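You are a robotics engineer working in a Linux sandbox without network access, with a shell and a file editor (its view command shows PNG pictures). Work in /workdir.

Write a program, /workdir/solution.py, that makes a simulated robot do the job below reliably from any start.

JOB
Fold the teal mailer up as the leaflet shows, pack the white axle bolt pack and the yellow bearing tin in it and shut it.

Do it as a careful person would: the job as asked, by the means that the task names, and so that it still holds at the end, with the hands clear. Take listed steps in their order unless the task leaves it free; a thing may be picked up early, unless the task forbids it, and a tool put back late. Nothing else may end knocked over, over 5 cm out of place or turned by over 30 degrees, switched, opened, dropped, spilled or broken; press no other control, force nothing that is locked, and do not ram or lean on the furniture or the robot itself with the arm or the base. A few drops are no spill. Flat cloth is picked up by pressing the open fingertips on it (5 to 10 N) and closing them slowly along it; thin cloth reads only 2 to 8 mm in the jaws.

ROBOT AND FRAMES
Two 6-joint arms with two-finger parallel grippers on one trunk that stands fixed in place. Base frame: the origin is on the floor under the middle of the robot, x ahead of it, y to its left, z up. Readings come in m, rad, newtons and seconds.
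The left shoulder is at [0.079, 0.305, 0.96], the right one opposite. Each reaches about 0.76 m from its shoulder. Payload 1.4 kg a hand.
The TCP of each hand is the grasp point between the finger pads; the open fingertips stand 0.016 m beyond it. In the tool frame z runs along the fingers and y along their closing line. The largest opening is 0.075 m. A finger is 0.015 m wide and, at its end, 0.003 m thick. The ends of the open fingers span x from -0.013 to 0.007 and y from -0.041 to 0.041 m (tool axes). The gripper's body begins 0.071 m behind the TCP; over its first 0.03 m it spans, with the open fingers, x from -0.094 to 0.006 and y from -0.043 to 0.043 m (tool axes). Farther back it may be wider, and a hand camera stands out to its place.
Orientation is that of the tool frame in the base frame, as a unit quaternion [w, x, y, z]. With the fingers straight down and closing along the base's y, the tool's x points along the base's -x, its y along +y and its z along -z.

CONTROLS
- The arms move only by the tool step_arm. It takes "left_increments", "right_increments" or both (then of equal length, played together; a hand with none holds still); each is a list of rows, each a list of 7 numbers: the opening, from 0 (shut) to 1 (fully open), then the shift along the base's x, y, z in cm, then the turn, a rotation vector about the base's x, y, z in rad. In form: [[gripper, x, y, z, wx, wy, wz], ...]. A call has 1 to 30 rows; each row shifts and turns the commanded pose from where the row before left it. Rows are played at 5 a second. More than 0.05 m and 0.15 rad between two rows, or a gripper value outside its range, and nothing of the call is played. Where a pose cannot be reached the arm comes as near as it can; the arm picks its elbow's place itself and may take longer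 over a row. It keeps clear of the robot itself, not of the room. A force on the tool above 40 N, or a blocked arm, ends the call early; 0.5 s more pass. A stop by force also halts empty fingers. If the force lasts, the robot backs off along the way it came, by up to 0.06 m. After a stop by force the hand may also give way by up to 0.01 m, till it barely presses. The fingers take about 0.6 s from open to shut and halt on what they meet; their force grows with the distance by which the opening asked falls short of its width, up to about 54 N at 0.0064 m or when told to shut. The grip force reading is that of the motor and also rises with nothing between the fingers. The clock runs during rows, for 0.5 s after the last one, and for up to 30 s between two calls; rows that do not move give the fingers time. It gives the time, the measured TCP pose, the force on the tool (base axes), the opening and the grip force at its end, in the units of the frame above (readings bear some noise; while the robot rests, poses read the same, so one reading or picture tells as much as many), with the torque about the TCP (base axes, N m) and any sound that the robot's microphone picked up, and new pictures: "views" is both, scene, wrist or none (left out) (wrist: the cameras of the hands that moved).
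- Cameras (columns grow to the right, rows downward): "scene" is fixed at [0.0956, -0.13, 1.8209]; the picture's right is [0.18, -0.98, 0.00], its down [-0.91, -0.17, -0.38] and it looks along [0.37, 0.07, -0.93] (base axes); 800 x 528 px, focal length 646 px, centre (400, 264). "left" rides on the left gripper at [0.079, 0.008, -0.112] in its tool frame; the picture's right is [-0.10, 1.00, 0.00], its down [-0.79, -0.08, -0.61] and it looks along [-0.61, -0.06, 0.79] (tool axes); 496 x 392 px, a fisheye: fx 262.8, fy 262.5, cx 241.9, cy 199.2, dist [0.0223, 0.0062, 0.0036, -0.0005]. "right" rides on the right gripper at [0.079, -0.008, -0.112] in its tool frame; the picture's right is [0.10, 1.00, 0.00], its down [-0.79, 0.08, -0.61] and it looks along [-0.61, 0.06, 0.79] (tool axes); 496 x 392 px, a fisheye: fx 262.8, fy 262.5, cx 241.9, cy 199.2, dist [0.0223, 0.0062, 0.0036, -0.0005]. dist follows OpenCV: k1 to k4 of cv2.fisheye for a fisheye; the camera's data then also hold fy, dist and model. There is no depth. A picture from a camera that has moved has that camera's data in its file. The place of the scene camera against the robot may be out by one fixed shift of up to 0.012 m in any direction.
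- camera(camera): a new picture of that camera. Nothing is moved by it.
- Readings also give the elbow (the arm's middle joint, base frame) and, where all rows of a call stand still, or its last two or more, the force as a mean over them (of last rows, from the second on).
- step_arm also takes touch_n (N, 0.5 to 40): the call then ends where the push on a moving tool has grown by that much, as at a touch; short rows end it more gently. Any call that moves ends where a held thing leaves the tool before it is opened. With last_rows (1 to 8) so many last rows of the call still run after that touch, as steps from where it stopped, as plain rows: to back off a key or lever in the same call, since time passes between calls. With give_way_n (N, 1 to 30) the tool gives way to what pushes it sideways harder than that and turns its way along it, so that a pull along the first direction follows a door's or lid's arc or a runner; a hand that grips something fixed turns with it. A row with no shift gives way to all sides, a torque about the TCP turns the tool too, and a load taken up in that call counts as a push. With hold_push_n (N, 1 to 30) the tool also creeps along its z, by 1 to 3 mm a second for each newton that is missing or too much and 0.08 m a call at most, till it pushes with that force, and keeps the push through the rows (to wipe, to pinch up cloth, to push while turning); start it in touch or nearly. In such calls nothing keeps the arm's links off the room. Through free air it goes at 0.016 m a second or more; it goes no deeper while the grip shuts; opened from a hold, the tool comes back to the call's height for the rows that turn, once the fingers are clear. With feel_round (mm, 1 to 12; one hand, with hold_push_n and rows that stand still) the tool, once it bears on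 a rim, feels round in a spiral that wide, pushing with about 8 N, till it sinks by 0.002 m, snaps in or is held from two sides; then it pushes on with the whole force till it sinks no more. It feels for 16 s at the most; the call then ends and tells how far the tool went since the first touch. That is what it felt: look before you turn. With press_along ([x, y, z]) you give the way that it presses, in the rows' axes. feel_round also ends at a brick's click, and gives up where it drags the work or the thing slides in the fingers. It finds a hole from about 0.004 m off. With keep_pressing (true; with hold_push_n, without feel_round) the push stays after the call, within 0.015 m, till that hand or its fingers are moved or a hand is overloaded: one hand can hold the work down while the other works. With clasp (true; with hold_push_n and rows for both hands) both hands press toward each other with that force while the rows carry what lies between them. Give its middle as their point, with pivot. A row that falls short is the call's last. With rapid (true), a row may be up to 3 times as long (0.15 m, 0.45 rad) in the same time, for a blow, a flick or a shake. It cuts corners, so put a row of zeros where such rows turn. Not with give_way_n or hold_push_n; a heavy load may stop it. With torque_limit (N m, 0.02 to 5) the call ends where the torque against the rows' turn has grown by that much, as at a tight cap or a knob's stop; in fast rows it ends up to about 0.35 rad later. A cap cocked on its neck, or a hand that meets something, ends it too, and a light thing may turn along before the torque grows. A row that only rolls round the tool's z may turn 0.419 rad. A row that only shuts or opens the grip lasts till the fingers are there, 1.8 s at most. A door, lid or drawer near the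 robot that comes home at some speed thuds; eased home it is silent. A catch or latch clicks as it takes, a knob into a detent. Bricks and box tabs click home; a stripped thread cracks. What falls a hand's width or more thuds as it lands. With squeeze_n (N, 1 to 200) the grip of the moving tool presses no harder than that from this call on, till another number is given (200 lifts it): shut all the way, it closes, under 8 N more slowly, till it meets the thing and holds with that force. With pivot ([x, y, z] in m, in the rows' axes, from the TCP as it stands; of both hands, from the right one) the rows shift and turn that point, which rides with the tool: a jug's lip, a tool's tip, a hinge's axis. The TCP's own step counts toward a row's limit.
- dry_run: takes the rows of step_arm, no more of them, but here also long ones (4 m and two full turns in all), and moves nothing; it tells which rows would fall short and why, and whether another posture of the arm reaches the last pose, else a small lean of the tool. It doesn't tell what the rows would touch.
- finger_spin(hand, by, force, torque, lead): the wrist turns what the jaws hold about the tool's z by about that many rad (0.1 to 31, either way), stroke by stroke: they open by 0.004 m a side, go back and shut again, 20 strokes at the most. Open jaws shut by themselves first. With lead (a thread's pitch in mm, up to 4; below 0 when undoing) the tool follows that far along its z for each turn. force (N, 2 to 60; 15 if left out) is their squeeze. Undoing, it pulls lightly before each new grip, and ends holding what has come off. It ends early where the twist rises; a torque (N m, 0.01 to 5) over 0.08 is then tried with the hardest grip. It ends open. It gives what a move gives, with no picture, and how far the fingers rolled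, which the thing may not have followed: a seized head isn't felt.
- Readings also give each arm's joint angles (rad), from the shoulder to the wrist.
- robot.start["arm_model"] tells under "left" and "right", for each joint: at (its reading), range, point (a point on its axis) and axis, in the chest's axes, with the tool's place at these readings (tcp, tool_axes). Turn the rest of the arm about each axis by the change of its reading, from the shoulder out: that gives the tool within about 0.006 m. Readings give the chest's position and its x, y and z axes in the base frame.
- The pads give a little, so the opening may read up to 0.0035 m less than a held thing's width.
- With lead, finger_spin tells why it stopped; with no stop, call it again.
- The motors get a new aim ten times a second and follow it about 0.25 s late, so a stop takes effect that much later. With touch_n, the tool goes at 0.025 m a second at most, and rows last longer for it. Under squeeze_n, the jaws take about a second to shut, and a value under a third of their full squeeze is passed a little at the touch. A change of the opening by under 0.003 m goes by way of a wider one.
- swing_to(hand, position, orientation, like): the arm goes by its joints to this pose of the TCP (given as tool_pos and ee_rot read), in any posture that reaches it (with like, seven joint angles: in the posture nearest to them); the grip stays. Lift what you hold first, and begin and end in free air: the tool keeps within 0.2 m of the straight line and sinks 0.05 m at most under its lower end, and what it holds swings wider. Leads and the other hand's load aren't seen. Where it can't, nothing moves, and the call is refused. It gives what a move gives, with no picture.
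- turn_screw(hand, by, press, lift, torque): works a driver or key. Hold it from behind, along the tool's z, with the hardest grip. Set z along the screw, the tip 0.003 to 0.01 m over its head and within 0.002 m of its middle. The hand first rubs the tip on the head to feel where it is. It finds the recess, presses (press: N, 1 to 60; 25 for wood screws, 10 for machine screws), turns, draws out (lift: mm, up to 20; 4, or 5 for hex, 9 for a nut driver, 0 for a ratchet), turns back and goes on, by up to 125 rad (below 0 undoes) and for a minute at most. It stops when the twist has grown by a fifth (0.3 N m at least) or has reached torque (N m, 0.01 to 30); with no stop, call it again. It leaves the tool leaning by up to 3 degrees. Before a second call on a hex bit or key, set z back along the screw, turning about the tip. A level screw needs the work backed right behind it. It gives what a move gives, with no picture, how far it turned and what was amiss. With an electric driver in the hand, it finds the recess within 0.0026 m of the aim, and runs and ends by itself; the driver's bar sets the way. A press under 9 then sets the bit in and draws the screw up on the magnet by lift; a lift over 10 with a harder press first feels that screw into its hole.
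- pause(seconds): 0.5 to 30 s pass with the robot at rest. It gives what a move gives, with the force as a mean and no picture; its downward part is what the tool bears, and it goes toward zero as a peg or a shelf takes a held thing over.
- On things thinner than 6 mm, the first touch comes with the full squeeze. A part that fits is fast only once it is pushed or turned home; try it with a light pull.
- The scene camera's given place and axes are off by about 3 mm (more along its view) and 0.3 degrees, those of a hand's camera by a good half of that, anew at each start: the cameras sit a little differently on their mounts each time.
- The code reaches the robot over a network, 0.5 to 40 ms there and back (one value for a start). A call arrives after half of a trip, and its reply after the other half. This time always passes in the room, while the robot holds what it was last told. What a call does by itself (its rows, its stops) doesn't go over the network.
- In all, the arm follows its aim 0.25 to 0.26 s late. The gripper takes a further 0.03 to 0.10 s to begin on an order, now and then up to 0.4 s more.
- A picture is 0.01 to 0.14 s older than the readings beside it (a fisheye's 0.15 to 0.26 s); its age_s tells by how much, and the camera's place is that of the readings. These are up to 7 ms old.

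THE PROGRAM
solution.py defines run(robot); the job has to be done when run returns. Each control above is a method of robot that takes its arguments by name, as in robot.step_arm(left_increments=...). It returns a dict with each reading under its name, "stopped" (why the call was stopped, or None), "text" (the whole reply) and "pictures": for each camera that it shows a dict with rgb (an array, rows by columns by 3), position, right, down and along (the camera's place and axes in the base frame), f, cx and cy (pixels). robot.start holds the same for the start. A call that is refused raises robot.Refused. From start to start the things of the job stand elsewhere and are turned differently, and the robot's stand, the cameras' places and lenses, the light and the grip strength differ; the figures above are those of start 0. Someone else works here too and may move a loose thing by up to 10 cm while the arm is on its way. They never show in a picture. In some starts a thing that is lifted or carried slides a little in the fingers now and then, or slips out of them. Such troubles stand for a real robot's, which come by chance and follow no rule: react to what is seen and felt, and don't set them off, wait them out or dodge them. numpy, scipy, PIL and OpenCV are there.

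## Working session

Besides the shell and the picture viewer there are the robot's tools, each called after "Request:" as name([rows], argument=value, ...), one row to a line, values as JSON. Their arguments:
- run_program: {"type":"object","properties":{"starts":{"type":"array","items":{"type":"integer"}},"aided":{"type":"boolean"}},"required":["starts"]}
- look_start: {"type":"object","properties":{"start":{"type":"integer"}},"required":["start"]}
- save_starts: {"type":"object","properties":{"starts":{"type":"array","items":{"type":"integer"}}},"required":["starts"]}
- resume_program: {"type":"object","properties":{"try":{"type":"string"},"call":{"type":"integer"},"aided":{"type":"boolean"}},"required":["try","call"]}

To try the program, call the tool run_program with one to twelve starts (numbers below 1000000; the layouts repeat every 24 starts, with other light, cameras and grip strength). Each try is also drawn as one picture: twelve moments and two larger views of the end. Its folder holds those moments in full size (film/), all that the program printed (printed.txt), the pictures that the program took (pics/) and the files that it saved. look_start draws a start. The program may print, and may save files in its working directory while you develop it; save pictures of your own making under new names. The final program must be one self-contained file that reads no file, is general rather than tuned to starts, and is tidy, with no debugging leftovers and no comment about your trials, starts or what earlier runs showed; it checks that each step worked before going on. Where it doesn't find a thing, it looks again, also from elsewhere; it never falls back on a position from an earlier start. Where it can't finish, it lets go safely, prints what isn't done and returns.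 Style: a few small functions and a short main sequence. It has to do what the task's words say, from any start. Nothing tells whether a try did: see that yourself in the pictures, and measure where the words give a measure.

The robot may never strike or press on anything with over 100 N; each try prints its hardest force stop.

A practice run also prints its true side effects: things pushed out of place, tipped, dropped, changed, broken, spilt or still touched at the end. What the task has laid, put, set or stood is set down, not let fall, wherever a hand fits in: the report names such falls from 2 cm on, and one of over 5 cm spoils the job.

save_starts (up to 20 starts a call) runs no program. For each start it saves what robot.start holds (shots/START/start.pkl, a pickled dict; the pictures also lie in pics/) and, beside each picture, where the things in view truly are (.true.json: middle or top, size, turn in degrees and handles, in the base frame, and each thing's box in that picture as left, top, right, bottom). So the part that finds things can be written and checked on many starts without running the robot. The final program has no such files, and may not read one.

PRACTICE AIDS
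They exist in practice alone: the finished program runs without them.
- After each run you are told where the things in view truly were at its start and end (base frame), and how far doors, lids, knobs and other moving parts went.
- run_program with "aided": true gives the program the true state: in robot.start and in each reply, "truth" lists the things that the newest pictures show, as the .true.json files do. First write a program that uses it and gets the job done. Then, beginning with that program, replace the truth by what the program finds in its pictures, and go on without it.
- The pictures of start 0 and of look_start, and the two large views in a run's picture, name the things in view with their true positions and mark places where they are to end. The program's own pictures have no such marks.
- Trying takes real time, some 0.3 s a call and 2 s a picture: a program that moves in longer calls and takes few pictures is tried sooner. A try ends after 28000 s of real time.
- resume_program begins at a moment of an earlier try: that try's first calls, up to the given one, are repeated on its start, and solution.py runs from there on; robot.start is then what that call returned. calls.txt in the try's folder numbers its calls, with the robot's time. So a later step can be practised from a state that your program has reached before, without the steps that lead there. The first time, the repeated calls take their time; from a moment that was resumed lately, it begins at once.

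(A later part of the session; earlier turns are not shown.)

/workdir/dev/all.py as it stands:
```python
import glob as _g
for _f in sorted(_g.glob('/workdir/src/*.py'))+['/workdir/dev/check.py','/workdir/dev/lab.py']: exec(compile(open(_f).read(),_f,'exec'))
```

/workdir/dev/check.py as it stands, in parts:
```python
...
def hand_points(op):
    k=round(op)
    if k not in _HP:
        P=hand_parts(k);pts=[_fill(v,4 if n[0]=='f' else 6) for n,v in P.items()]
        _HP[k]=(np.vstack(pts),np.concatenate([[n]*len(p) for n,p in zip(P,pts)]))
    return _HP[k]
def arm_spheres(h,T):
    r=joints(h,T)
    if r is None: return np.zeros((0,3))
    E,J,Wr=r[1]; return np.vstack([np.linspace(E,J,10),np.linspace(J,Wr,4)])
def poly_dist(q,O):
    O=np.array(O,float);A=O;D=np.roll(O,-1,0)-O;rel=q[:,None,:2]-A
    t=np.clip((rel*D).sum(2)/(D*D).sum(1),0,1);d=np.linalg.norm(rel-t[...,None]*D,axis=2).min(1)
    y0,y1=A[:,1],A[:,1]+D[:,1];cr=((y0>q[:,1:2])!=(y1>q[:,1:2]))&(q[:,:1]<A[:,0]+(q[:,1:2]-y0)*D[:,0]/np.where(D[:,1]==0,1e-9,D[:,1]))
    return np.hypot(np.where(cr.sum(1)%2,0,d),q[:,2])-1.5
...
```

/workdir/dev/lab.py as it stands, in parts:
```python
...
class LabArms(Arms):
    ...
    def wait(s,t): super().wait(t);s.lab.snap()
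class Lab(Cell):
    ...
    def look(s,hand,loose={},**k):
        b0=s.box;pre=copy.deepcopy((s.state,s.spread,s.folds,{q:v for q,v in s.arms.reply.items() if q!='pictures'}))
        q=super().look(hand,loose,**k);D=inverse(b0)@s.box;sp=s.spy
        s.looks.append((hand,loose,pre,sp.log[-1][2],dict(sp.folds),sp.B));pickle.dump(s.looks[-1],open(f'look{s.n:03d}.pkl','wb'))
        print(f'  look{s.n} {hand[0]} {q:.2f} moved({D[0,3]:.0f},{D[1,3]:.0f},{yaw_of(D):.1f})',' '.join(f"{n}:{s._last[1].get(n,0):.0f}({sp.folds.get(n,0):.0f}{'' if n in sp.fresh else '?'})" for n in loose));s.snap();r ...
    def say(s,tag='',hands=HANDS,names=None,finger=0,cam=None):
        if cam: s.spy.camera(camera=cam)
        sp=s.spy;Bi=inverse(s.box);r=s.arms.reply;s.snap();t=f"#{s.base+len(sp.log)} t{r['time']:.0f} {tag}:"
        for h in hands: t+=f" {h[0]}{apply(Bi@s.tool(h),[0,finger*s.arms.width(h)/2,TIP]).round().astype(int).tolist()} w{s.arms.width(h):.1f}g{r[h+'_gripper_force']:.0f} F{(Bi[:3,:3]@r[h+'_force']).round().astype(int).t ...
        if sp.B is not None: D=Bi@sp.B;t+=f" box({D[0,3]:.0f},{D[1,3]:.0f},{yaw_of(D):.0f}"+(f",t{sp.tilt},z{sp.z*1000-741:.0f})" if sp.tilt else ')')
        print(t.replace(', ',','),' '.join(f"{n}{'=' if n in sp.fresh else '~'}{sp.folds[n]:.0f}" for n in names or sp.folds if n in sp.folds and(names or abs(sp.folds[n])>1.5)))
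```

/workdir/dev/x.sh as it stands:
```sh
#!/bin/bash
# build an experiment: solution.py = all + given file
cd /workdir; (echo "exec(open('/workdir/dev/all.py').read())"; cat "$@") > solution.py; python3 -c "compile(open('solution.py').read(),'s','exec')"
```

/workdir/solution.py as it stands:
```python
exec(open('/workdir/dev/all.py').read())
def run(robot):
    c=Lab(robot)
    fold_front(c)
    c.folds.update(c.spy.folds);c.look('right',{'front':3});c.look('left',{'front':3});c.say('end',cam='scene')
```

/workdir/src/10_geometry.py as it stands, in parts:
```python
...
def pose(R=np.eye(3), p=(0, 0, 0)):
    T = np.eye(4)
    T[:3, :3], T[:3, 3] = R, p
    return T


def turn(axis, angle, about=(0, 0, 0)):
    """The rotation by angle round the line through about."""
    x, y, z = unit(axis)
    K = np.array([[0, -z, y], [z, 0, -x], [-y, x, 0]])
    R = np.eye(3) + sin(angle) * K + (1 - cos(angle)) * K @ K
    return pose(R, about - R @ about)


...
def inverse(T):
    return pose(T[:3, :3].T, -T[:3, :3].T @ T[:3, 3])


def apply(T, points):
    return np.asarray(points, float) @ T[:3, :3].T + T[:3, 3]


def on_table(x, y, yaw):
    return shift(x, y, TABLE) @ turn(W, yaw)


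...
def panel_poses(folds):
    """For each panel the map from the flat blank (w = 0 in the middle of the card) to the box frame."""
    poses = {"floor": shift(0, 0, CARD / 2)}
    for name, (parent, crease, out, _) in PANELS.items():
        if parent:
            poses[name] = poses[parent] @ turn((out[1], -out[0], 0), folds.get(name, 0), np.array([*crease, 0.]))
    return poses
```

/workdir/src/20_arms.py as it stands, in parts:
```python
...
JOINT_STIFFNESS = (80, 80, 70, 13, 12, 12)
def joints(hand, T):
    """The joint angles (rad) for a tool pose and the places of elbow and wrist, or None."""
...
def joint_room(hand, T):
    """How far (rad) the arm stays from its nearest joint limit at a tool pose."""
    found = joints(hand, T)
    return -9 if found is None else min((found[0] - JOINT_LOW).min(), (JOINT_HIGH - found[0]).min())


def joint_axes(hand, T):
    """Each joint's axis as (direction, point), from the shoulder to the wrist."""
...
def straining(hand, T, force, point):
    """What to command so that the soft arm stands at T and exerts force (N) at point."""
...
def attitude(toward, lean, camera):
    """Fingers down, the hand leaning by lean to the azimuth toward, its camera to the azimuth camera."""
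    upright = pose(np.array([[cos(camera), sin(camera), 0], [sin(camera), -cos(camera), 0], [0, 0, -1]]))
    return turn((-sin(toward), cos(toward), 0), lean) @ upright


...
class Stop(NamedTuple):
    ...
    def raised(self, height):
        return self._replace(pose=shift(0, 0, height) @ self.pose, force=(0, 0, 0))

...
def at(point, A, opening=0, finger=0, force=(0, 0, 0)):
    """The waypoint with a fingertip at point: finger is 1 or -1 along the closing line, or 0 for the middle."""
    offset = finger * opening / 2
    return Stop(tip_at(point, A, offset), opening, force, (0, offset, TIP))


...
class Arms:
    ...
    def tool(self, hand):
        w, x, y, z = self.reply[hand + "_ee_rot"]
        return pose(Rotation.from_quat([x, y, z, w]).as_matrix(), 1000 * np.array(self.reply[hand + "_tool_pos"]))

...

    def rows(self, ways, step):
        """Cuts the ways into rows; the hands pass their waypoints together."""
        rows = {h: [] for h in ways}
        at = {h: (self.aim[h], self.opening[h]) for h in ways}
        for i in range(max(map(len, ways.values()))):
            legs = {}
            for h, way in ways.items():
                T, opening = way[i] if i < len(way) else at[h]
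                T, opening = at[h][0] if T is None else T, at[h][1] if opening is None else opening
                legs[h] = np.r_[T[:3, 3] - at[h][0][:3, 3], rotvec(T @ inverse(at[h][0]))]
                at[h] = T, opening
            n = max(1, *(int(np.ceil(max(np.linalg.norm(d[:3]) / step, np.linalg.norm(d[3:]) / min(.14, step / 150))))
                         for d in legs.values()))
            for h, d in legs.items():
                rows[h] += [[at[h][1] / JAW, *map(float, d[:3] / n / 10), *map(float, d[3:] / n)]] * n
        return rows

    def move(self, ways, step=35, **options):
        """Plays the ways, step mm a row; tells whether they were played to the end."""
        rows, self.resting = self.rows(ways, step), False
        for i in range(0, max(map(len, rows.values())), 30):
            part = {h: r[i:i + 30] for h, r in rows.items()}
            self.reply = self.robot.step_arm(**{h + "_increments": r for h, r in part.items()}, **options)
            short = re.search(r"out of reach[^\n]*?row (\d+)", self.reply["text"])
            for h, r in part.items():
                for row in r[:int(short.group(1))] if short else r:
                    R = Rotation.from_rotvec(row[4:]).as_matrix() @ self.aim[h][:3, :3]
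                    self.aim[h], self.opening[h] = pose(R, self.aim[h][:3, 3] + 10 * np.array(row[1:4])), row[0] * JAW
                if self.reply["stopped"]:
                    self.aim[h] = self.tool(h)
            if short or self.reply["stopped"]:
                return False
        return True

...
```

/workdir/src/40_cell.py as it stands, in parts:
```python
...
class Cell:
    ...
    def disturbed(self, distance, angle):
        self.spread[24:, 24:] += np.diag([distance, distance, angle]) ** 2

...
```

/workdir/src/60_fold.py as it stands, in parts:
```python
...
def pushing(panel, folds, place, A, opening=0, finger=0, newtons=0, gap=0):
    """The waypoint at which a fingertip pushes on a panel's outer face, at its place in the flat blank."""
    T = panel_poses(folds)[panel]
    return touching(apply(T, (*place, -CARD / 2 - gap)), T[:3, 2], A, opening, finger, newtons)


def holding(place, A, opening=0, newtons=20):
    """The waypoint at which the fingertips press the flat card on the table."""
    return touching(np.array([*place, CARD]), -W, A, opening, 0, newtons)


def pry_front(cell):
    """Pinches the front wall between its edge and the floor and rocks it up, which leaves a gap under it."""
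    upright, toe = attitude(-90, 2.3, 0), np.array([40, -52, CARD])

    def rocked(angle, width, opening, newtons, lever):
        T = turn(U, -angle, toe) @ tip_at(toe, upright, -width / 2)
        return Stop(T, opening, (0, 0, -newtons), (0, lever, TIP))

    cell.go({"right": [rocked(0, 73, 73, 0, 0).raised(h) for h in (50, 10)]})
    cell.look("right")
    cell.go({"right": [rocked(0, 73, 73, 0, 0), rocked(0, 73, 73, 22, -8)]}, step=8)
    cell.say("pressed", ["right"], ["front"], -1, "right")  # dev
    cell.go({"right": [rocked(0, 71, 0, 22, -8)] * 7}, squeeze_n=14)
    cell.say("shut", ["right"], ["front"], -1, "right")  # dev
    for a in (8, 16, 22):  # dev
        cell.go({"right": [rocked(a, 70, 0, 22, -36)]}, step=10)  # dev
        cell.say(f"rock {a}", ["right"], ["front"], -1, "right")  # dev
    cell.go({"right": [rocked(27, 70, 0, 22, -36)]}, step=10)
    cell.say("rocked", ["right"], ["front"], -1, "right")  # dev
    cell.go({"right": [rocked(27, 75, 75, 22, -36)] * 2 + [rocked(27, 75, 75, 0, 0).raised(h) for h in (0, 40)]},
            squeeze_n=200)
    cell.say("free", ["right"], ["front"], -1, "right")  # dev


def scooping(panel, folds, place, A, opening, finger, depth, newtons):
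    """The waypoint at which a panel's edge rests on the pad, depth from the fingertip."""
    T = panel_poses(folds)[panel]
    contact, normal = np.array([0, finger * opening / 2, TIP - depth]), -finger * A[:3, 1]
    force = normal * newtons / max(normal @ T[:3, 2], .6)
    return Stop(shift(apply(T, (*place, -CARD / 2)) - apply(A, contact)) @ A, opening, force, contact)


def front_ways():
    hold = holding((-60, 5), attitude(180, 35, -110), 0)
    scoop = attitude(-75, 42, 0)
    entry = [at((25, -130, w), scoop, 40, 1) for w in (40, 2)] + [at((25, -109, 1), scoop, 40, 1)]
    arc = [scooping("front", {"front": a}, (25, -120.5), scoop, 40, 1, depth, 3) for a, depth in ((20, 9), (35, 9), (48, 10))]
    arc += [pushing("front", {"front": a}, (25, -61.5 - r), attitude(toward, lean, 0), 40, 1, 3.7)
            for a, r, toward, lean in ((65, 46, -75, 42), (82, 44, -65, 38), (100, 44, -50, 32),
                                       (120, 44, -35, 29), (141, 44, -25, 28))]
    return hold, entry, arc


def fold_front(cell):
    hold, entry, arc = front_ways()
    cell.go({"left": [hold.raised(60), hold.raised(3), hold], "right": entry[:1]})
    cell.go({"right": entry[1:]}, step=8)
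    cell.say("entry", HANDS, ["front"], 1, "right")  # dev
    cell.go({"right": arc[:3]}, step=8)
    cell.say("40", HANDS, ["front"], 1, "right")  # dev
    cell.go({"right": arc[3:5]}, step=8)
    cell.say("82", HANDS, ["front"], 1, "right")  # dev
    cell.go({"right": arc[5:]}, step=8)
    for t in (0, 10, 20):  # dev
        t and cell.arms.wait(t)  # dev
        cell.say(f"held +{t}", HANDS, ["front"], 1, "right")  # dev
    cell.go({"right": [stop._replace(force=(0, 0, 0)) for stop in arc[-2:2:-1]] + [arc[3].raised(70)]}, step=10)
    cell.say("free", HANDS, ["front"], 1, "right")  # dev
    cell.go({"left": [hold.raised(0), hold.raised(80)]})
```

Request:
resume_program(try="026_start4", call=32, aided=true)

```text
start 4: the program ran to its end; ended at 80 s after 20 calls; force stops 0; side effects: none; picture: runs/027_start4/film.png
truly, at the start (base frame, m): teal mailer middle [0.408, -0.007, 0.741], turned -87.0 degrees; white axle bolt pack middle [0.44, -0.298, 0.751], turned -17.0 degrees; teal mailer inside top [0.412, -0.006, 0.743], turned -87.0 degrees; yellow bearing tin middle [0.468, 0.393, 0.75], turned 156.0 degrees; teal mailer right front ear middle [0.325, -0.133, 0.741], turned to -0.0 degrees (shut 90.0, open 0.0); teal mailer left inner wall middle [0.398, 0.186, 0.741], turned to 0.0 degrees (shut 90.0, open 0.0); teal mailer front wall middle [0.318, -0.011, 0.741], turned to 0.0 degrees (shut 90.0, open 0.0); teal mailer left wall top middle [0.4, 0.154, 0.741], turned to 0.0 degrees (shut 90.0, open 0.0); teal mailer left front ear middle [0.313, 0.111, 0.741], turned to -0.0 degrees (shut 90.0, open 0.0); teal mailer left outer wall middle [0.402, 0.121, 0.741], turned to 0.0 degrees (shut 90.0, open 0.0); teal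 mailer right outer wall middle [0.415, -0.134, 0.741], turned to 0.0 degrees (shut 90.0, open 0.0); teal mailer right wall top middle [0.417, -0.167, 0.741], turned to 0.0 degrees (shut 90.0, open 0.0); teal mailer right inner wall middle [0.418, -0.199, 0.741], turned to 0.0 degrees (shut 90.0, open 0.0); teal mailer left back ear middle [0.492, 0.12, 0.741], turned to 0.0 degrees (shut 90.0, open 0.0); teal mailer right back ear middle [0.504, -0.124, 0.741], turned to 0.0 degrees (shut 90.0, open 0.0); teal mailer back wall middle [0.499, -0.002, 0.741], turned to -0.0 degrees (shut 90.0, open 0.0)
truly, at the end (base frame, m): teal mailer middle [0.417, -0.011, 0.742], turned -82.0 degrees; white axle bolt pack middle [0.44, -0.298, 0.751], turned -17.0 degrees; teal mailer inside top [0.421, -0.01, 0.743], turned -82.0 degrees; yellow bearing tin middle [0.468, 0.393, 0.75], turned 156.0 degrees; teal mailer left outer wall middle [0.399, 0.116, 0.742], turned to 0.2 degrees (shut 90.0, open 0.0); teal mailer front wall middle [0.337, -0.022, 0.763], turned to 48.5 degrees (shut 90.0, open 0.0); teal mailer left front ear middle [0.32, 0.099, 0.763], turned to 0.0 degrees (shut 90.0, open 0.0); teal mailer left wall top middle [0.394, 0.149, 0.742], turned to -0.1 degrees (shut 90.0, open 0.0); teal mailer left back ear middle [0.489, 0.123, 0.742], turned to 0.0 degrees (shut 90.0, open 0.0); teal mailer back wall middle [0.508, 0.002, 0.742], turned to 0.0 degrees (shut 90.0, open 0.0); teal mailer left inner wall middle [0.39, 0.18, 0.742], turned to -0.0 degrees (shut 90.0, open 0.0); teal mailer right front ear middle [0.355, -0.143, 0.763], turned to 0.0 degrees (shut 90.0, open 0.0); teal mailer right outer wall middle [0.436, -0.137, 0.742], turned to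 0.0 degrees (shut 90.0, open 0.0); teal mailer left lid wing middle [0.582, 0.123, 0.742], turned to 0.0 degrees (shut 90.0, open 0.0); teal mailer right wall top middle [0.44, -0.17, 0.742], turned to 0.0 degrees (shut 90.0, open 0.0); teal mailer lid middle [0.596, 0.015, 0.742], turned to -0.0 degrees (shut 90.0, open 0.0)
truly, parts that move: teal mailer right front ear turns from 90 (shut) to 0 (open) degrees: -0 at the start, -0 to -0 on the way, 0 at the end; teal mailer left inner wall turns from 90 (shut) to 0 (open) degrees: 0 at the start, 0 to 0 on the way, -0 at the end; teal mailer front wall turns from 90 (shut) to 0 (open) degrees: 0 at the start, 0 to 84.3 on the way, 48.5 at the end; teal mailer left wall top turns from 90 (shut) to 0 (open) degrees: 0 at the start, -0.1 to 0 on the way, -0.1 at the end; teal mailer left front ear turns from 90 (shut) to 0 (open) degrees: -0 at the start, -0 to -0 on the way, 0 at the end; teal mailer left outer wall turns from 90 (shut) to 0 (open) degrees: 0 at the start, 0 to 0.2 on the way, 0.2 at the end; teal mailer right outer wall turns from 90 (shut) to 0 (open) degrees: 0 at the start, 0 to 0.3 on the way, 0 at the end; teal mailer right wall top turns from 90 (shut) to 0 (open) degrees: 0 at the start, 0 to 0 on the way, 0 at the end
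resumed 32
#35 t34 entry: l[-68,5,1] w0.2g40 F[-5,-2,25] r[25,-128,5] w40.0g1 F[3,-17,15] box(-3,-4,-1) front=10
#37 t36 40: l[-67,5,1] w0.2g40 F[-4,-1,25] r[29,-105,27] w40.1g2 F[0,-3,-4] box(-3,-2,-1) front=31
#39 t38 82: l[-64,8,1] w0.2g40 F[-3,-1,23] r[37,-88,29] w40.5g3 F[2,-7,-4] box(1,6,4) front=40
#41 t41 held +0: l[-64,8,1] w0.2g40 F[-4,-1,23] r[30,-52,26] w40.2g2 F[3,-10,2] box(1,7,4) front=83
#43 t52 held +10: l[-64,8,1] w0.2g40 F[-4,-2,23] r[30,-52,24] w40.1g2 F[1,-6,2] box(1,7,4) front=84
#45 t72 held +20: l[-64,9,1] w0.2g40 F[-3,-1,23] r[31,-51,24] w40.2g2 F[2,-5,3] box(1,7,4) front=84
#47 t77 free: l[-64,9,1] w0.2g40 F[-4,-1,24] r[26,-84,109] w39.9g0 F[3,-1,-2] box(1,7,4) front=48
  look1 r 0.35 moved(0,0,0.0) front:49(48)
  look2 l 0.23 moved(0,0,0.0) front:49(48)
#52 t80 end: l[-60,5,84] w0.2g40 F[-1,0,-2] r[27,-68,123] w39.9g0 F[1,0,-1] box(2,7,4) front=48
```

```bash
cd /workdir && python3 - <<'E'
s=open('/workdir/src/20_arms.py').read()
s=s.replace('''    def rows(self, ways, step):''','''    def push(self, hand):
        """The force (N) that the fingertips exert, from how far the joints have given way."""
        T = self.tool(hand)
        aimed, reached = joints(hand, self.aim[hand]), joints(hand, T)
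        if aimed is None or reached is None:
            return np.zeros(3)
        tip = apply(T, (0, 0, TIP))
        levers = np.array([np.cross(axis, tip - origin) / 1000 for axis, origin in joint_axes(hand, T)])
        signs = np.array([1 if hand == "right" else -1, 1, 1, 1, 1, 1])
        return np.linalg.lstsq(levers, JOINT_STIFFNESS * (aimed[0] - reached[0]) * signs, rcond=None)[0]

    def rows(self, ways, step):''')
open('/workdir/src/20_arms.py','w').write(s)
E
cat > dev/t.py <<'E'
exec(open('/workdir/dev/all.py').read())
B=on_table(410,0,-90)
for h in HANDS:
  T=B@at((25,-110,20),attitude(-75,42,0) if h=='right' else attitude(-105,42,180),0).pose
  q0=joints(h,T)[0]
  for k,(ax,o) in enumerate(joint_axes(h,T)):
    print(h,k,np.round(np.degrees(joints(h,turn(ax,1,o)@T)[0]-q0),2))
  C=np.array([(apply(straining(h,T,B[:3,:3]@e*.1,apply(T,(0,0,TIP))),(0,0,TIP))-apply(T,(0,0,TIP)))@B[:3,:3]*10 for e in np.eye(3)])
  print(C.round(2),np.linalg.eigh((C+C.T)/2))
E
python3 dev/t.py
```

```text
left 0 [-1. -0.  0. -0.  0.  0.]
left 1 [-0.    1.06  0.   -0.07  0.   -0.  ]
left 2 [-0.  0.  1. -0.  0. -0.]
left 3 [-0. -0.  0.  1.  0. -0.]
left 4 [ 0.  0.  0. -0. -1.  0.]
left 5 [ 0. -0.  0.  0.  0. -1.]
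[[7.1  0.07 2.17]
 [0.07 3.21 2.15]
 [2.17 2.15 3.78]] EighResult(eigenvalues=array([0.9811989 , 4.71301537, 8.39934211]), eigenvectors=array([[-0.24114539, -0.48527591, -0.84045   ],
       [-0.67039394,  0.70947407, -0.2172982 ],
       [ 0.70172706,  0.51103213, -0.49641243]]))
right 0 [ 1. -0.  0.  0.  0. -0.]
right 1 [ 0.    1.08  0.   -0.08  0.    0.  ]
right 2 [0. 0. 1. 0. 0. 0.]
right 3 [0. 0. 0. 1. 0. 0.]
right 4 [ 0. -0.  0.  0.  1.  0.]
right 5 [ 0.  0. -0.  0.  0.  1.]
[[ 7.15 -0.48 -2.03]
 [-0.48  3.    2.23]
 [-2.03  2.23  3.34]] EighResult(eigenvalues=array([0.74803144, 4.34924103, 8.39352388]), eigenvectors=array([[ 0.17650205,  0.49851457, -0.84872272],
       [-0.67416508,  0.68948629,  0.26478311],
       [ 0.71718092,  0.52544446,  0.45777686]]))
```

```bash
cd /workdir && python3 - <<'E'
s=open('/workdir/src/20_arms.py').read()
s=s.replace('''signs = np.array([1 if hand == "right" else -1, 1, 1, 1, 1, 1])''','''signs = SIDE[hand] ** np.array([1, 0, 0, 0, 1, 1])''')
open('/workdir/src/20_arms.py','w').write(s)
s=open('/workdir/dev/lab.py').read()
s=s.replace("""F{(Bi[:3,:3]@r[h+'_force']).round().astype(int).tolist()}\"""","""F{(-Bi[:3,:3]@r[h+'_force']).round().astype(int).tolist()} D{(Bi[:3,:3]@s.arms.push(h)).round(1).tolist()}\"""")
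open('/workdir/dev/lab.py','w').write(s)
s=open('/workdir/src/60_fold.py').read()
a=s.index('def front_ways');b=s.index('def fold_front')
s=s[:a]+'''def front_ways():
    hold = holding((-60, 5), attitude(180, 35, -110), 0)
    scoop = attitude(-80, 38, 0)
    entry = [at((25, -130, w), scoop, 40, 1) for w in (40, 6)] + [at((25, -111, 5), scoop, 40, 1)]
    arc = [scooping("front", {"front": a}, (25, -120.5), scoop, 40, 1, depth, 5) for a, depth in ((20, 9), (35, 9), (50, 10))]
    arc += [pushing("front", {"front": a}, (25, -61.5 - r), attitude(toward, lean, 0), 40, 1, 300 / r)
            for a, r, toward, lean in ((65, 48, -80, 38), (82, 47, -65, 36), (100, 47, -50, 32),
                                       (120, 47, -35, 29), (141, 47, -25, 28))]
    return hold, entry, arc


'''+s[b:]
a=s.index('    cell.go({"right": arc[:3]}');b=s.index('    for t in (0, 10')
s=s[:a]+'''    for stop in arc:
        cell.go({"right": [stop]}, step=8)
        cell.say(f"{apply(stop.pose, (0, 20, TIP)).round()} {stop.force.round(1)}", ["right"], ["front"], 1, "right")  # dev
'''+s[b:]
s=s.replace('for t in (0, 10, 20)','for t in (10,)')
a=s.index('    for a in (8, 16, 22)');b=s.index('    cell.say("free"')
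s=s[:a]+'''    cell.go({"right": [rocked(30, 69, 0, 22, -36)]}, step=5)
    cell.say("rocked", ["right"], ["front"], -1, "right")  # dev
    cell.arms.wait(8)
    cell.say("rocked", ["right"], ["front"], -1, "right")  # dev
    cell.go({"right": [rocked(30, 75, 75, 22, -36)] * 2 + [rocked(30, 75, 75, 0, 0).raised(h) for h in (0, 40)]},
            squeeze_n=200)
'''+s[b:]
open('/workdir/src/60_fold.py','w').write(s)
E
cat > dev/e11.py <<'E'
def run(robot):
    c=Lab(robot)
    c.go({'right':[at((45,-49,60),attitude(0,0,0),75,-1)]})
    pry_front(c)
    fold_front(c)
    c.folds.update(c.spy.folds);c.disturbed(5,2);c.look('right',{'front':3});c.look('left',{'front':3});c.say('end',cam='scene')
E
dev/x.sh dev/e11.py
```

```text
(no output)
```

Request:
resume_program(try="021_start4", call=15, aided=true)

```text
start 4: the program ran to its end; ended at 70 s after 42 calls; force stops 0; side effects: none; picture: runs/028_start4/film.png
truly, at the start (base frame, m): teal mailer middle [0.408, -0.007, 0.741], turned -87.0 degrees; white axle bolt pack middle [0.44, -0.298, 0.751], turned -17.0 degrees; teal mailer inside top [0.412, -0.006, 0.743], turned -87.0 degrees; yellow bearing tin middle [0.468, 0.393, 0.75], turned 156.0 degrees; teal mailer right front ear middle [0.325, -0.133, 0.741], turned to -0.0 degrees (shut 90.0, open 0.0); teal mailer left inner wall middle [0.398, 0.186, 0.741], turned to 0.0 degrees (shut 90.0, open 0.0); teal mailer front wall middle [0.318, -0.011, 0.741], turned to 0.0 degrees (shut 90.0, open 0.0); teal mailer left wall top middle [0.4, 0.154, 0.741], turned to 0.0 degrees (shut 90.0, open 0.0); teal mailer left front ear middle [0.313, 0.111, 0.741], turned to -0.0 degrees (shut 90.0, open 0.0); teal mailer left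 outer wall middle [0.402, 0.121, 0.741], turned to 0.0 degrees (shut 90.0, open 0.0); teal mailer right outer wall middle [0.415, -0.134, 0.741], turned to 0.0 degrees (shut 90.0, open 0.0); teal mailer right wall top middle [0.417, -0.167, 0.741], turned to 0.0 degrees (shut 90.0, open 0.0); teal mailer right inner wall middle [0.418, -0.199, 0.741], turned to 0.0 degrees (shut 90.0, open 0.0); teal mailer left back ear middle [0.492, 0.12, 0.741], turned to 0.0 degrees (shut 90.0, open 0.0); teal mailer right back ear middle [0.504, -0.124, 0.741], turned to 0.0 degrees (shut 90.0, open 0.0); teal mailer back wall middle [0.499, -0.002, 0.741], turned to -0.0 degrees (shut 90.0, open 0.0)
truly, at the end (base frame, m): teal mailer middle [0.421, -0.01, 0.741], turned -81.0 degrees; white axle bolt pack middle [0.44, -0.298, 0.751], turned -17.0 degrees; teal mailer inside top [0.425, -0.009, 0.743], turned -81.0 degrees; yellow bearing tin middle [0.468, 0.393, 0.75], turned 156.0 degrees; teal mailer front wall middle [0.341, -0.022, 0.763], turned to 46.6 degrees (shut 90.0, open 0.0); teal mailer left outer wall middle [0.402, 0.117, 0.742], turned to 0.5 degrees (shut 90.0, open 0.0); teal mailer left front ear middle [0.323, 0.099, 0.762], turned to -0.0 degrees (shut 90.0, open 0.0); teal mailer left wall top middle [0.397, 0.149, 0.742], turned to -0.1 degrees (shut 90.0, open 0.0); teal mailer left back ear middle [0.491, 0.125, 0.742], turned to 0.1 degrees (shut 90.0, open 0.0); teal mailer right front ear middle [0.36, -0.143, 0.762], turned to 0.0 degrees (shut 90.0, open 0.0); teal mailer back wall middle [0.511, 0.004, 0.742], turned to 0.0 degrees (shut 90.0, open 0.0); teal mailer left inner wall middle [0.392, 0.181, 0.742], turned to -0.1 degrees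 (shut 90.0, open 0.0); teal mailer right outer wall middle [0.441, -0.136, 0.742], turned to 0.0 degrees (shut 90.0, open 0.0); teal mailer right wall top middle [0.446, -0.169, 0.742], turned to -0.0 degrees (shut 90.0, open 0.0); teal mailer left lid wing middle [0.584, 0.125, 0.742], turned to 0.0 degrees (shut 90.0, open 0.0); teal mailer lid middle [0.6, 0.018, 0.742], turned to -0.0 degrees (shut 90.0, open 0.0)
truly, parts that move: teal mailer right front ear turns from 90 (shut) to 0 (open) degrees: -0 at the start, -0 to -0 on the way, 0 at the end; teal mailer left inner wall turns from 90 (shut) to 0 (open) degrees: 0 at the start, -0.1 to 0 on the way, -0.1 at the end; teal mailer front wall turns from 90 (shut) to 0 (open) degrees: 0 at the start, 0 to 81.6 on the way, 46.6 at the end; teal mailer left wall top turns from 90 (shut) to 0 (open) degrees: 0 at the start, -0.1 to 0 on the way, -0.1 at the end; teal mailer left front ear turns from 90 (shut) to 0 (open) degrees: -0 at the start, -0 to -0 on the way, -0 at the end; teal mailer left outer wall turns from 90 (shut) to 0 (open) degrees: 0 at the start, 0 to 0.8 on the way, 0.5 at the end; teal mailer right outer wall turns from 90 (shut) to 0 (open) degrees: 0 at the start, 0 to 0.3 on the way, 0 at the end; teal mailer right wall top turns from 90 (shut) to 0 (open) degrees: 0 at the start, 0 to 0 on the way, -0 at the end
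resumed 32
  look1 r 0.83 moved(-0,-0,-0.0) 
#38 t20 pressed: r[40,-52,4] w74.9g0 F[-2,3,-27] D[-1.8,1.3,-27.8] box(-4,-2,-1) front=0
#40 t22 shut: r[41,-55,5] w68.3g8 F[0,1,-26] D[-0.8,1.0,-26.8] box(-3,-3,-1) front=0
#42 t25 rocked: r[40,-55,6] w63.8g8 F[-1,1,-23] D[2.2,-2.1,-22.5] box(-3,-3,-1) front=35
#44 t34 rocked: r[39,-62,7] w55.1g14 F[1,0,-22] D[1.5,-1.5,-22.4] box(-4,-1,-1) front=31
LIMIT right [338. -59. 820.] -0.05
  | right hand out of reach, approached as far as the arm can: row 7 (row 7: joint 4 at its end (1 is at the shoulder); short by 0.016 m and 0.0 rad)
#46 t36 free: r[39,-56,23] w74.6g0 F[2,-3,2] D[-1.4,2.9,5.8] box(-4,-1,-1) front=13
#49 t41 entry: l[-66,4,1] w0.1g40 F[4,2,-24] D[5.5,3.4,-26.7] r[26,-129,4] w39.9g0 F[-3,19,-22] D[1.3,15.1,-7.3] box(-3,-1,-1) front=13
#51 t43 [  24. -112.   13.] [0.2 4.7 3.6]: r[23,-101,11] w40.4g0 F[-2,3,-1] D[0.8,0.9,10.2] box(-2,-0,-1) front=21
#53 t44 [  24. -105.   27.] [0.2 4.2 3.2]: r[22,-97,18] w40.5g2 F[1,4,6] D[2.1,-1.2,14.3] box(-2,-0,-1) front=29
#55 t45 [ 24. -95.  38.] [0.2 4.  3. ]: r[23,-93,24] w40.3g2 F[2,2,6] D[2.3,0.6,14.2] box(-2,-0,-1) front=36
#57 t46 [ 24. -83.  45.] [0.  5.7 2.6]: r[26,-83,30] w40.3g2 F[2,4,3] D[0.8,4.0,11.1] box(-1,3,1) front=45
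#59 t48 [ 24. -70.  49.] [0.  6.3 0.9]: r[26,-68,32] w40.3g3 F[5,3,3] D[2.5,1.1,12.8] box(-1,5,2) front=59
#61 t49 [ 24. -55.  49.] [ 0.   6.3 -1.1]: r[29,-56,30] w40.3g2 F[-3,10,1] D[0.9,4.0,8.7] box(0,10,4) front=68
#63 t50 [ 24. -40.  45.] [ 0.   5.5 -3.2]: r[28,-50,24] w40.3g2 F[-1,7,-1] D[-0.1,6.4,3.4] box(1,10,4) front=77
#65 t51 [ 24. -26.  35.] [ 0.  4. -5.]: r[29,-47,9] w40.3g2 F[0,7,-2] D[0.6,6.5,2.2] box(1,11,4) front=81
#67 t62 held +10: l[-62,8,1] w0.1g40 F[3,1,-23] D[4.7,2.4,-24.8] r[29,-46,9] w40.3g2 F[-1,7,-2] D[0.7,5.5,3.0] box(1,11,5) front=82
#69 t67 free: l[-62,8,1] w0.1g40 F[3,0,-23] D[4.7,2.4,-24.7] r[26,-85,96] w39.9g0 F[0,-1,1] D[-0.1,-1.1,8.6] box(1,11,5) front=47
  look2 r 0.65 moved(-0,7,3.6) front:47(47)
  look3 l 0.94 moved(4,4,1.6) front:47(47)
#74 t69 end: l[-63,-1,82] w0.1g40 F[1,0,0] D[-1.2,-0.8,2.0] r[15,-81,107] w39.9g0 F[0,0,1] D[-0.2,-1.1,8.7] box(-3,-0,0) front=47
```

```bash
cd /workdir
python3 - <<'E'
s=open('/workdir/src/20_arms.py').read()
a=s.index('            short = re.search');b=s.index('            if short or self.reply')
s=s[:a]+'''            short = re.search(r"out of reach[^\\n]*?row (\\d+)", self.reply["text"])
            for h, r in part.items():
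                for row in r[:int(short.group(1))] if short else r:
                    R = Rotation.from_rotvec(row[4:]).as_matrix() @ self.aim[h][:3, :3]
                    self.aim[h], self.opening[h] = pose(R, self.aim[h][:3, 3] + 10 * np.array(row[1:4])), row[0] * JAW
                if self.reply["stopped"] or f"{h} hand out of reach" in self.reply["text"]:
                    self.aim[h] = self.tool(h)
'''+s[b:]
open('/workdir/src/20_arms.py','w').write(s)
s=open('/workdir/src/60_fold.py').read()
a=s.index('    cell.go({"right": [rocked(30, 69');b=s.index('    cell.say("free"')
s=s[:a]+'''    cell.go({"right": [rocked(26, 69, 0, 22, -36)] * 6}, step=5)
    cell.say("rocked", ["right"], ["front"], -1, "right")  # dev
    cell.go({"right": [rocked(26, 75, 75, 22, -36)] * 2 + [rocked(26, 75, 75, 0, 0), rocked(5, 75, 75, 0, 0).raised(30)]},
            squeeze_n=200)
'''+s[b:]
open('/workdir/src/60_fold.py','w').write(s)
E
sed -i 's/    pry_front(c)/    c.base=15;pry_front(c);c.folds["front"]=10;pry_front(c)/' dev/e11.py; dev/x.sh dev/e11.py
```

```text
(no output)
```

Request:
resume_program(try="021_start4", call=15, aided=true)

```text
start 4: the program ran to its end; ended at 74 s after 51 calls; force stops 0; side effects: none; picture: runs/029_start4/film.png
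truly, at the start (base frame, m): teal mailer middle [0.408, -0.007, 0.741], turned -87.0 degrees; white axle bolt pack middle [0.44, -0.298, 0.751], turned -17.0 degrees; teal mailer inside top [0.412, -0.006, 0.743], turned -87.0 degrees; yellow bearing tin middle [0.468, 0.393, 0.75], turned 156.0 degrees; teal mailer right front ear middle [0.325, -0.133, 0.741], turned to -0.0 degrees (shut 90.0, open 0.0); teal mailer left inner wall middle [0.398, 0.186, 0.741], turned to 0.0 degrees (shut 90.0, open 0.0); teal mailer front wall middle [0.318, -0.011, 0.741], turned to 0.0 degrees (shut 90.0, open 0.0); teal mailer left wall top middle [0.4, 0.154, 0.741], turned to 0.0 degrees (shut 90.0, open 0.0); teal mailer left front ear middle [0.313, 0.111, 0.741], turned to -0.0 degrees (shut 90.0, open 0.0); teal mailer left outer wall middle [0.402, 0.121, 0.741], turned to 0.0 degrees (shut 90.0, open 0.0); teal mailer right outer wall middle [0.415, -0.134, 0.741], turned to 0.0 degrees (shut 90.0, open 0.0); teal mailer right wall top middle [0.417, -0.167, 0.741], turned to 0.0 degrees (shut 90.0, open 0.0); teal mailer right inner wall middle [0.418, -0.199, 0.741], turned to 0.0 degrees (shut 90.0, open 0.0); teal mailer left back ear middle [0.492, 0.12, 0.741], turned to 0.0 degrees (shut 90.0, open 0.0); teal mailer right back ear middle [0.504, -0.124, 0.741], turned to 0.0 degrees (shut 90.0, open 0.0); teal mailer back wall middle [0.499, -0.002, 0.741], turned to -0.0 degrees (shut 90.0, open 0.0)
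truly, at the end (base frame, m): teal mailer middle [0.41, -0.01, 0.741], turned -84.0 degrees; white axle bolt pack middle [0.44, -0.298, 0.751], turned -17.0 degrees; teal mailer inside top [0.414, -0.01, 0.743], turned -84.0 degrees; yellow bearing tin middle [0.468, 0.393, 0.75], turned 156.0 degrees; teal mailer front wall middle [0.344, -0.017, 0.77], turned to 80.3 degrees (shut 90.0, open 0.0); teal mailer left outer wall middle [0.397, 0.117, 0.742], turned to 0.1 degrees (shut 90.0, open 0.0); teal mailer left front ear middle [0.331, 0.105, 0.769], turned to -1.2 degrees (shut 90.0, open 0.0); teal mailer left wall top middle [0.394, 0.15, 0.742], turned to -0.1 degrees (shut 90.0, open 0.0); teal mailer left back ear middle [0.487, 0.12, 0.742], turned to 0.0 degrees (shut 90.0, open 0.0); teal mailer right front ear middle [0.355, -0.138, 0.769], turned to -1.2 degrees (shut 90.0, open 0.0); teal mailer back wall middle [0.501, -0.001, 0.742], turned to 0.0 degrees (shut 90.0, open 0.0); teal mailer left inner wall middle [0.391, 0.182, 0.742], turned to -0.0 degrees (shut 90.0, open 0.0); teal mailer right outer wall middle [0.422, -0.138, 0.742], turned to 0.1 degrees (shut 90.0, open 0.0); teal mailer left lid wing middle [0.58, 0.116, 0.742], turned to 0.0 degrees (shut 90.0, open 0.0); teal mailer right wall top middle [0.425, -0.17, 0.742], turned to -0.0 degrees (shut 90.0, open 0.0); teal mailer lid middle [0.589, 0.007, 0.742], turned to -0.0 degrees (shut 90.0, open 0.0)
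truly, parts that move: teal mailer right front ear turns from 90 (shut) to 0 (open) degrees: -0 at the start, -2.7 to -0 on the way, -1.2 at the end; teal mailer left inner wall turns from 90 (shut) to 0 (open) degrees: 0 at the start, 0 to 0 on the way, -0 at the end; teal mailer front wall turns from 90 (shut) to 0 (open) degrees: 0 at the start, 0 to 135.8 on the way, 80.3 at the end; teal mailer left wall top turns from 90 (shut) to 0 (open) degrees: 0 at the start, -0.1 to 0 on the way, -0.1 at the end; teal mailer left front ear turns from 90 (shut) to 0 (open) degrees: -0 at the start, -2.7 to -0 on the way, -1.2 at the end; teal mailer left outer wall turns from 90 (shut) to 0 (open) degrees: 0 at the start, 0 to 0.2 on the way, 0.1 at the end; teal mailer right outer wall turns from 90 (shut) to 0 (open) degrees: 0 at the start, 0 to 0.5 on the way, 0.1 at the end; teal mailer right wall top turns from 90 (shut) to 0 (open) degrees: 0 at the start, 0 to 0 on the way, -0 at the end
resumed 32
  look1 r 0.85 moved(-0,-0,0.0) 
#21 t20 pressed: r[40,-53,5] w74.6g0 F[-2,3,-27] D[-0.9,1.0,-26.9] box(-4,-2,-1) front=0
#23 t22 shut: r[41,-55,5] w68.6g8 F[-1,1,-26] D[-1.2,1.3,-27.2] box(-3,-4,-1) front=0
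#25 t26 rocked: r[40,-54,6] w65.7g10 F[-1,2,-23] D[0.8,-0.1,-25.0] box(-3,-4,-1) front=30
#27 t28 free: r[38,-51,31] w74.6g0 F[3,-5,2] D[0.5,-1.2,2.0] box(-3,-4,-1) front=10
  look2 r 0.82 moved(0,-0,0.1) 
#32 t32 pressed: r[40,-53,4] w74.6g0 F[-2,3,-27] D[-1.1,1.3,-27.1] box(-3,-4,-1) front=10
#34 t34 shut: r[41,-56,4] w67.1g12 F[0,2,-26] D[-0.6,0.9,-26.4] box(-3,-6,-1) front=10
#36 t38 rocked: r[40,-55,6] w63.9g9 F[0,3,-24] D[1.8,-1.1,-23.3] box(-3,-6,-1) front=40
#38 t40 free: r[39,-51,29] w75.2g0 F[3,-5,1] D[0.4,-1.4,2.7] box(-3,-6,-1) front=16
#41 t45 entry: l[-67,4,1] w0.1g40 F[5,2,-25] D[5.6,2.9,-26.3] r[24,-128,5] w40.2g1 F[-1,12,-11] D[0.1,12.1,-8.9] box(-3,-6,-1) front=16
#43 t47 [  24. -112.   13.] [0.2 4.7 3.6]: r[23,-104,18] w40.3g1 F[4,3,3] D[0.5,2.4,3.5] box(-2,-5,-1) front=28
#45 t48 [  24. -105.   27.] [0.2 4.2 3.2]: r[23,-98,28] w40.3g2 F[0,1,5] D[0.2,0.9,5.5] box(-2,-5,-1) front=39
#47 t49 [ 24. -95.  38.] [0.2 4.  3. ]: r[24,-92,34] w40.3g2 F[0,2,8] D[0.4,1.9,6.2] box(-2,-5,-1) front=47
#49 t50 [ 24. -83.  45.] [0.  5.7 2.6]: r[28,-82,39] w40.3g2 F[0,4,4] D[-0.2,4.4,5.4] box(-1,-2,1) front=56
#51 t52 [ 24. -70.  49.] [0.  6.3 0.9]: r[29,-68,44] w40.3g3 F[3,3,3] D[0.7,3.9,3.8] box(0,-1,1) front=74
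#53 t53 [ 24. -55.  49.] [ 0.   6.3 -1.1]: r[28,-55,45] w40.3g2 F[-2,5,1] D[-0.9,6.5,-0.7] box(0,-1,1) front=91
#55 t54 [ 24. -40.  45.] [ 0.   5.5 -3.2]: r[28,-38,42] w40.2g1 F[0,4,-2] D[-0.8,5.3,-2.5] box(0,-0,2) front=116
#57 t55 [ 24. -26.  35.] [ 0.  4. -5.]: r[28,-28,34] w40.2g2 F[-2,6,-4] D[-2.3,6.1,-7.3] box(0,-0,2) front=135
#59 t66 held +10: l[-64,5,1] w0.1g40 F[4,1,-24] D[4.9,2.0,-24.8] r[28,-27,34] w40.1g1 F[-2,6,-6] D[-2.2,5.8,-7.0] box(0,-0,2) front=136
#61 t71 free: l[-64,5,1] w0.1g39 F[4,1,-24] D[5.1,2.1,-24.9] r[24,-86,109] w40.2g0 F[-2,1,1] D[0.1,0.1,2.0] box(0,-0,2) front=80
  look3 r 0.92 moved(1,5,2.2) front:81(80)
  look4 l 0.84 moved(3,-1,-0.1) front:79(80)
#66 t74 end: l[-64,4,82] w0.1g40 F[0,0,1] D[-0.1,-0.3,1.3] r[18,-74,120] w40.2g0 F[0,0,1] D[0.0,0.6,1.7] box(-4,-4,0) front=80
```

```bash
cd /workdir
cat >> dev/check.py <<'E'
def mingap(B,folds,h,T,op,skip=('floor',),tips=False):
    PP=panel_poses(folds);pts,names=hand_points(op);far=np.array([n[0]!='f' or n[2] not in'01' for n in names])
    w=apply(T,pts);sp=arm_spheres(h,T);best=(w[far,2].min()-TABLE,'table')
    if len(sp): best=min(best,(sp[:,2].min()-38-TABLE,'table arm'))
    for n,(_,_,_,O) in PANELS.items():
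        if n in skip: continue
        Ti=inverse(B@PP[n]);best=min(best,(poly_dist(apply(Ti,w if tips else w[far]),O).min(),n))
        if len(sp): best=min(best,(poly_dist(apply(Ti,sp),O).min()-38,n+' arm'))
    return best
E
cat > dev/t.py <<'E'
exec(open('/workdir/dev/all.py').read())
rng=np.random.default_rng(0)
def score(p,th):
    u,v,tw,le,cam=p;st=holding((u,v),attitude(tw,le,cam));s=99
    for x in (390,470):
        B=on_table(x,0,-90);s=min(s,100*(joint_room('left',B@st.pose)-.05))
    return min([s]+[mingap(B,{'front':80,'back':t},'left',B@st.pose,0)[0] for t in(th,th-8)])
lo,hi=np.array([-88,-25,150,0,120]),np.array([-40,10,270,65,340])
for th in (115,125):
    P=rng.uniform(lo,hi,(120,5));S=np.array([score(p,th) for p in P])
    for it in range(4):
        top=P[np.argsort(-S)[:6]];Q=(np.repeat(top,8,0)+rng.normal(size=(48,5))*(hi-lo)*.12/(it+1)).clip(lo,hi)
        P=np.vstack([P,Q]);S=np.r_[S,[score(p,th) for p in Q]]
    for i in np.argsort(-S)[:4]: print(th,P[i].round(),S[i].round(1))
E
time python3 dev/t.py
```

```text
115 [-83. -22. 212.  29. 340.] 9.4
115 [-85. -20. 215.  28. 340.] 9.3
115 [-84. -22. 220.  26. 340.] 8.6
115 [-84. -21. 212.  31. 337.] 8.5
125 [-83.  -9. 212.  59. 287.] 6.8
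125 [-88.  -8. 213.  60. 283.] 6.7
125 [-84.  -8. 203.  60. 288.] 6.5
125 [-84.  -9. 210.  59. 286.] 6.5
real	0m49.141s
user	0m46.431s
sys	0m0.262s
```

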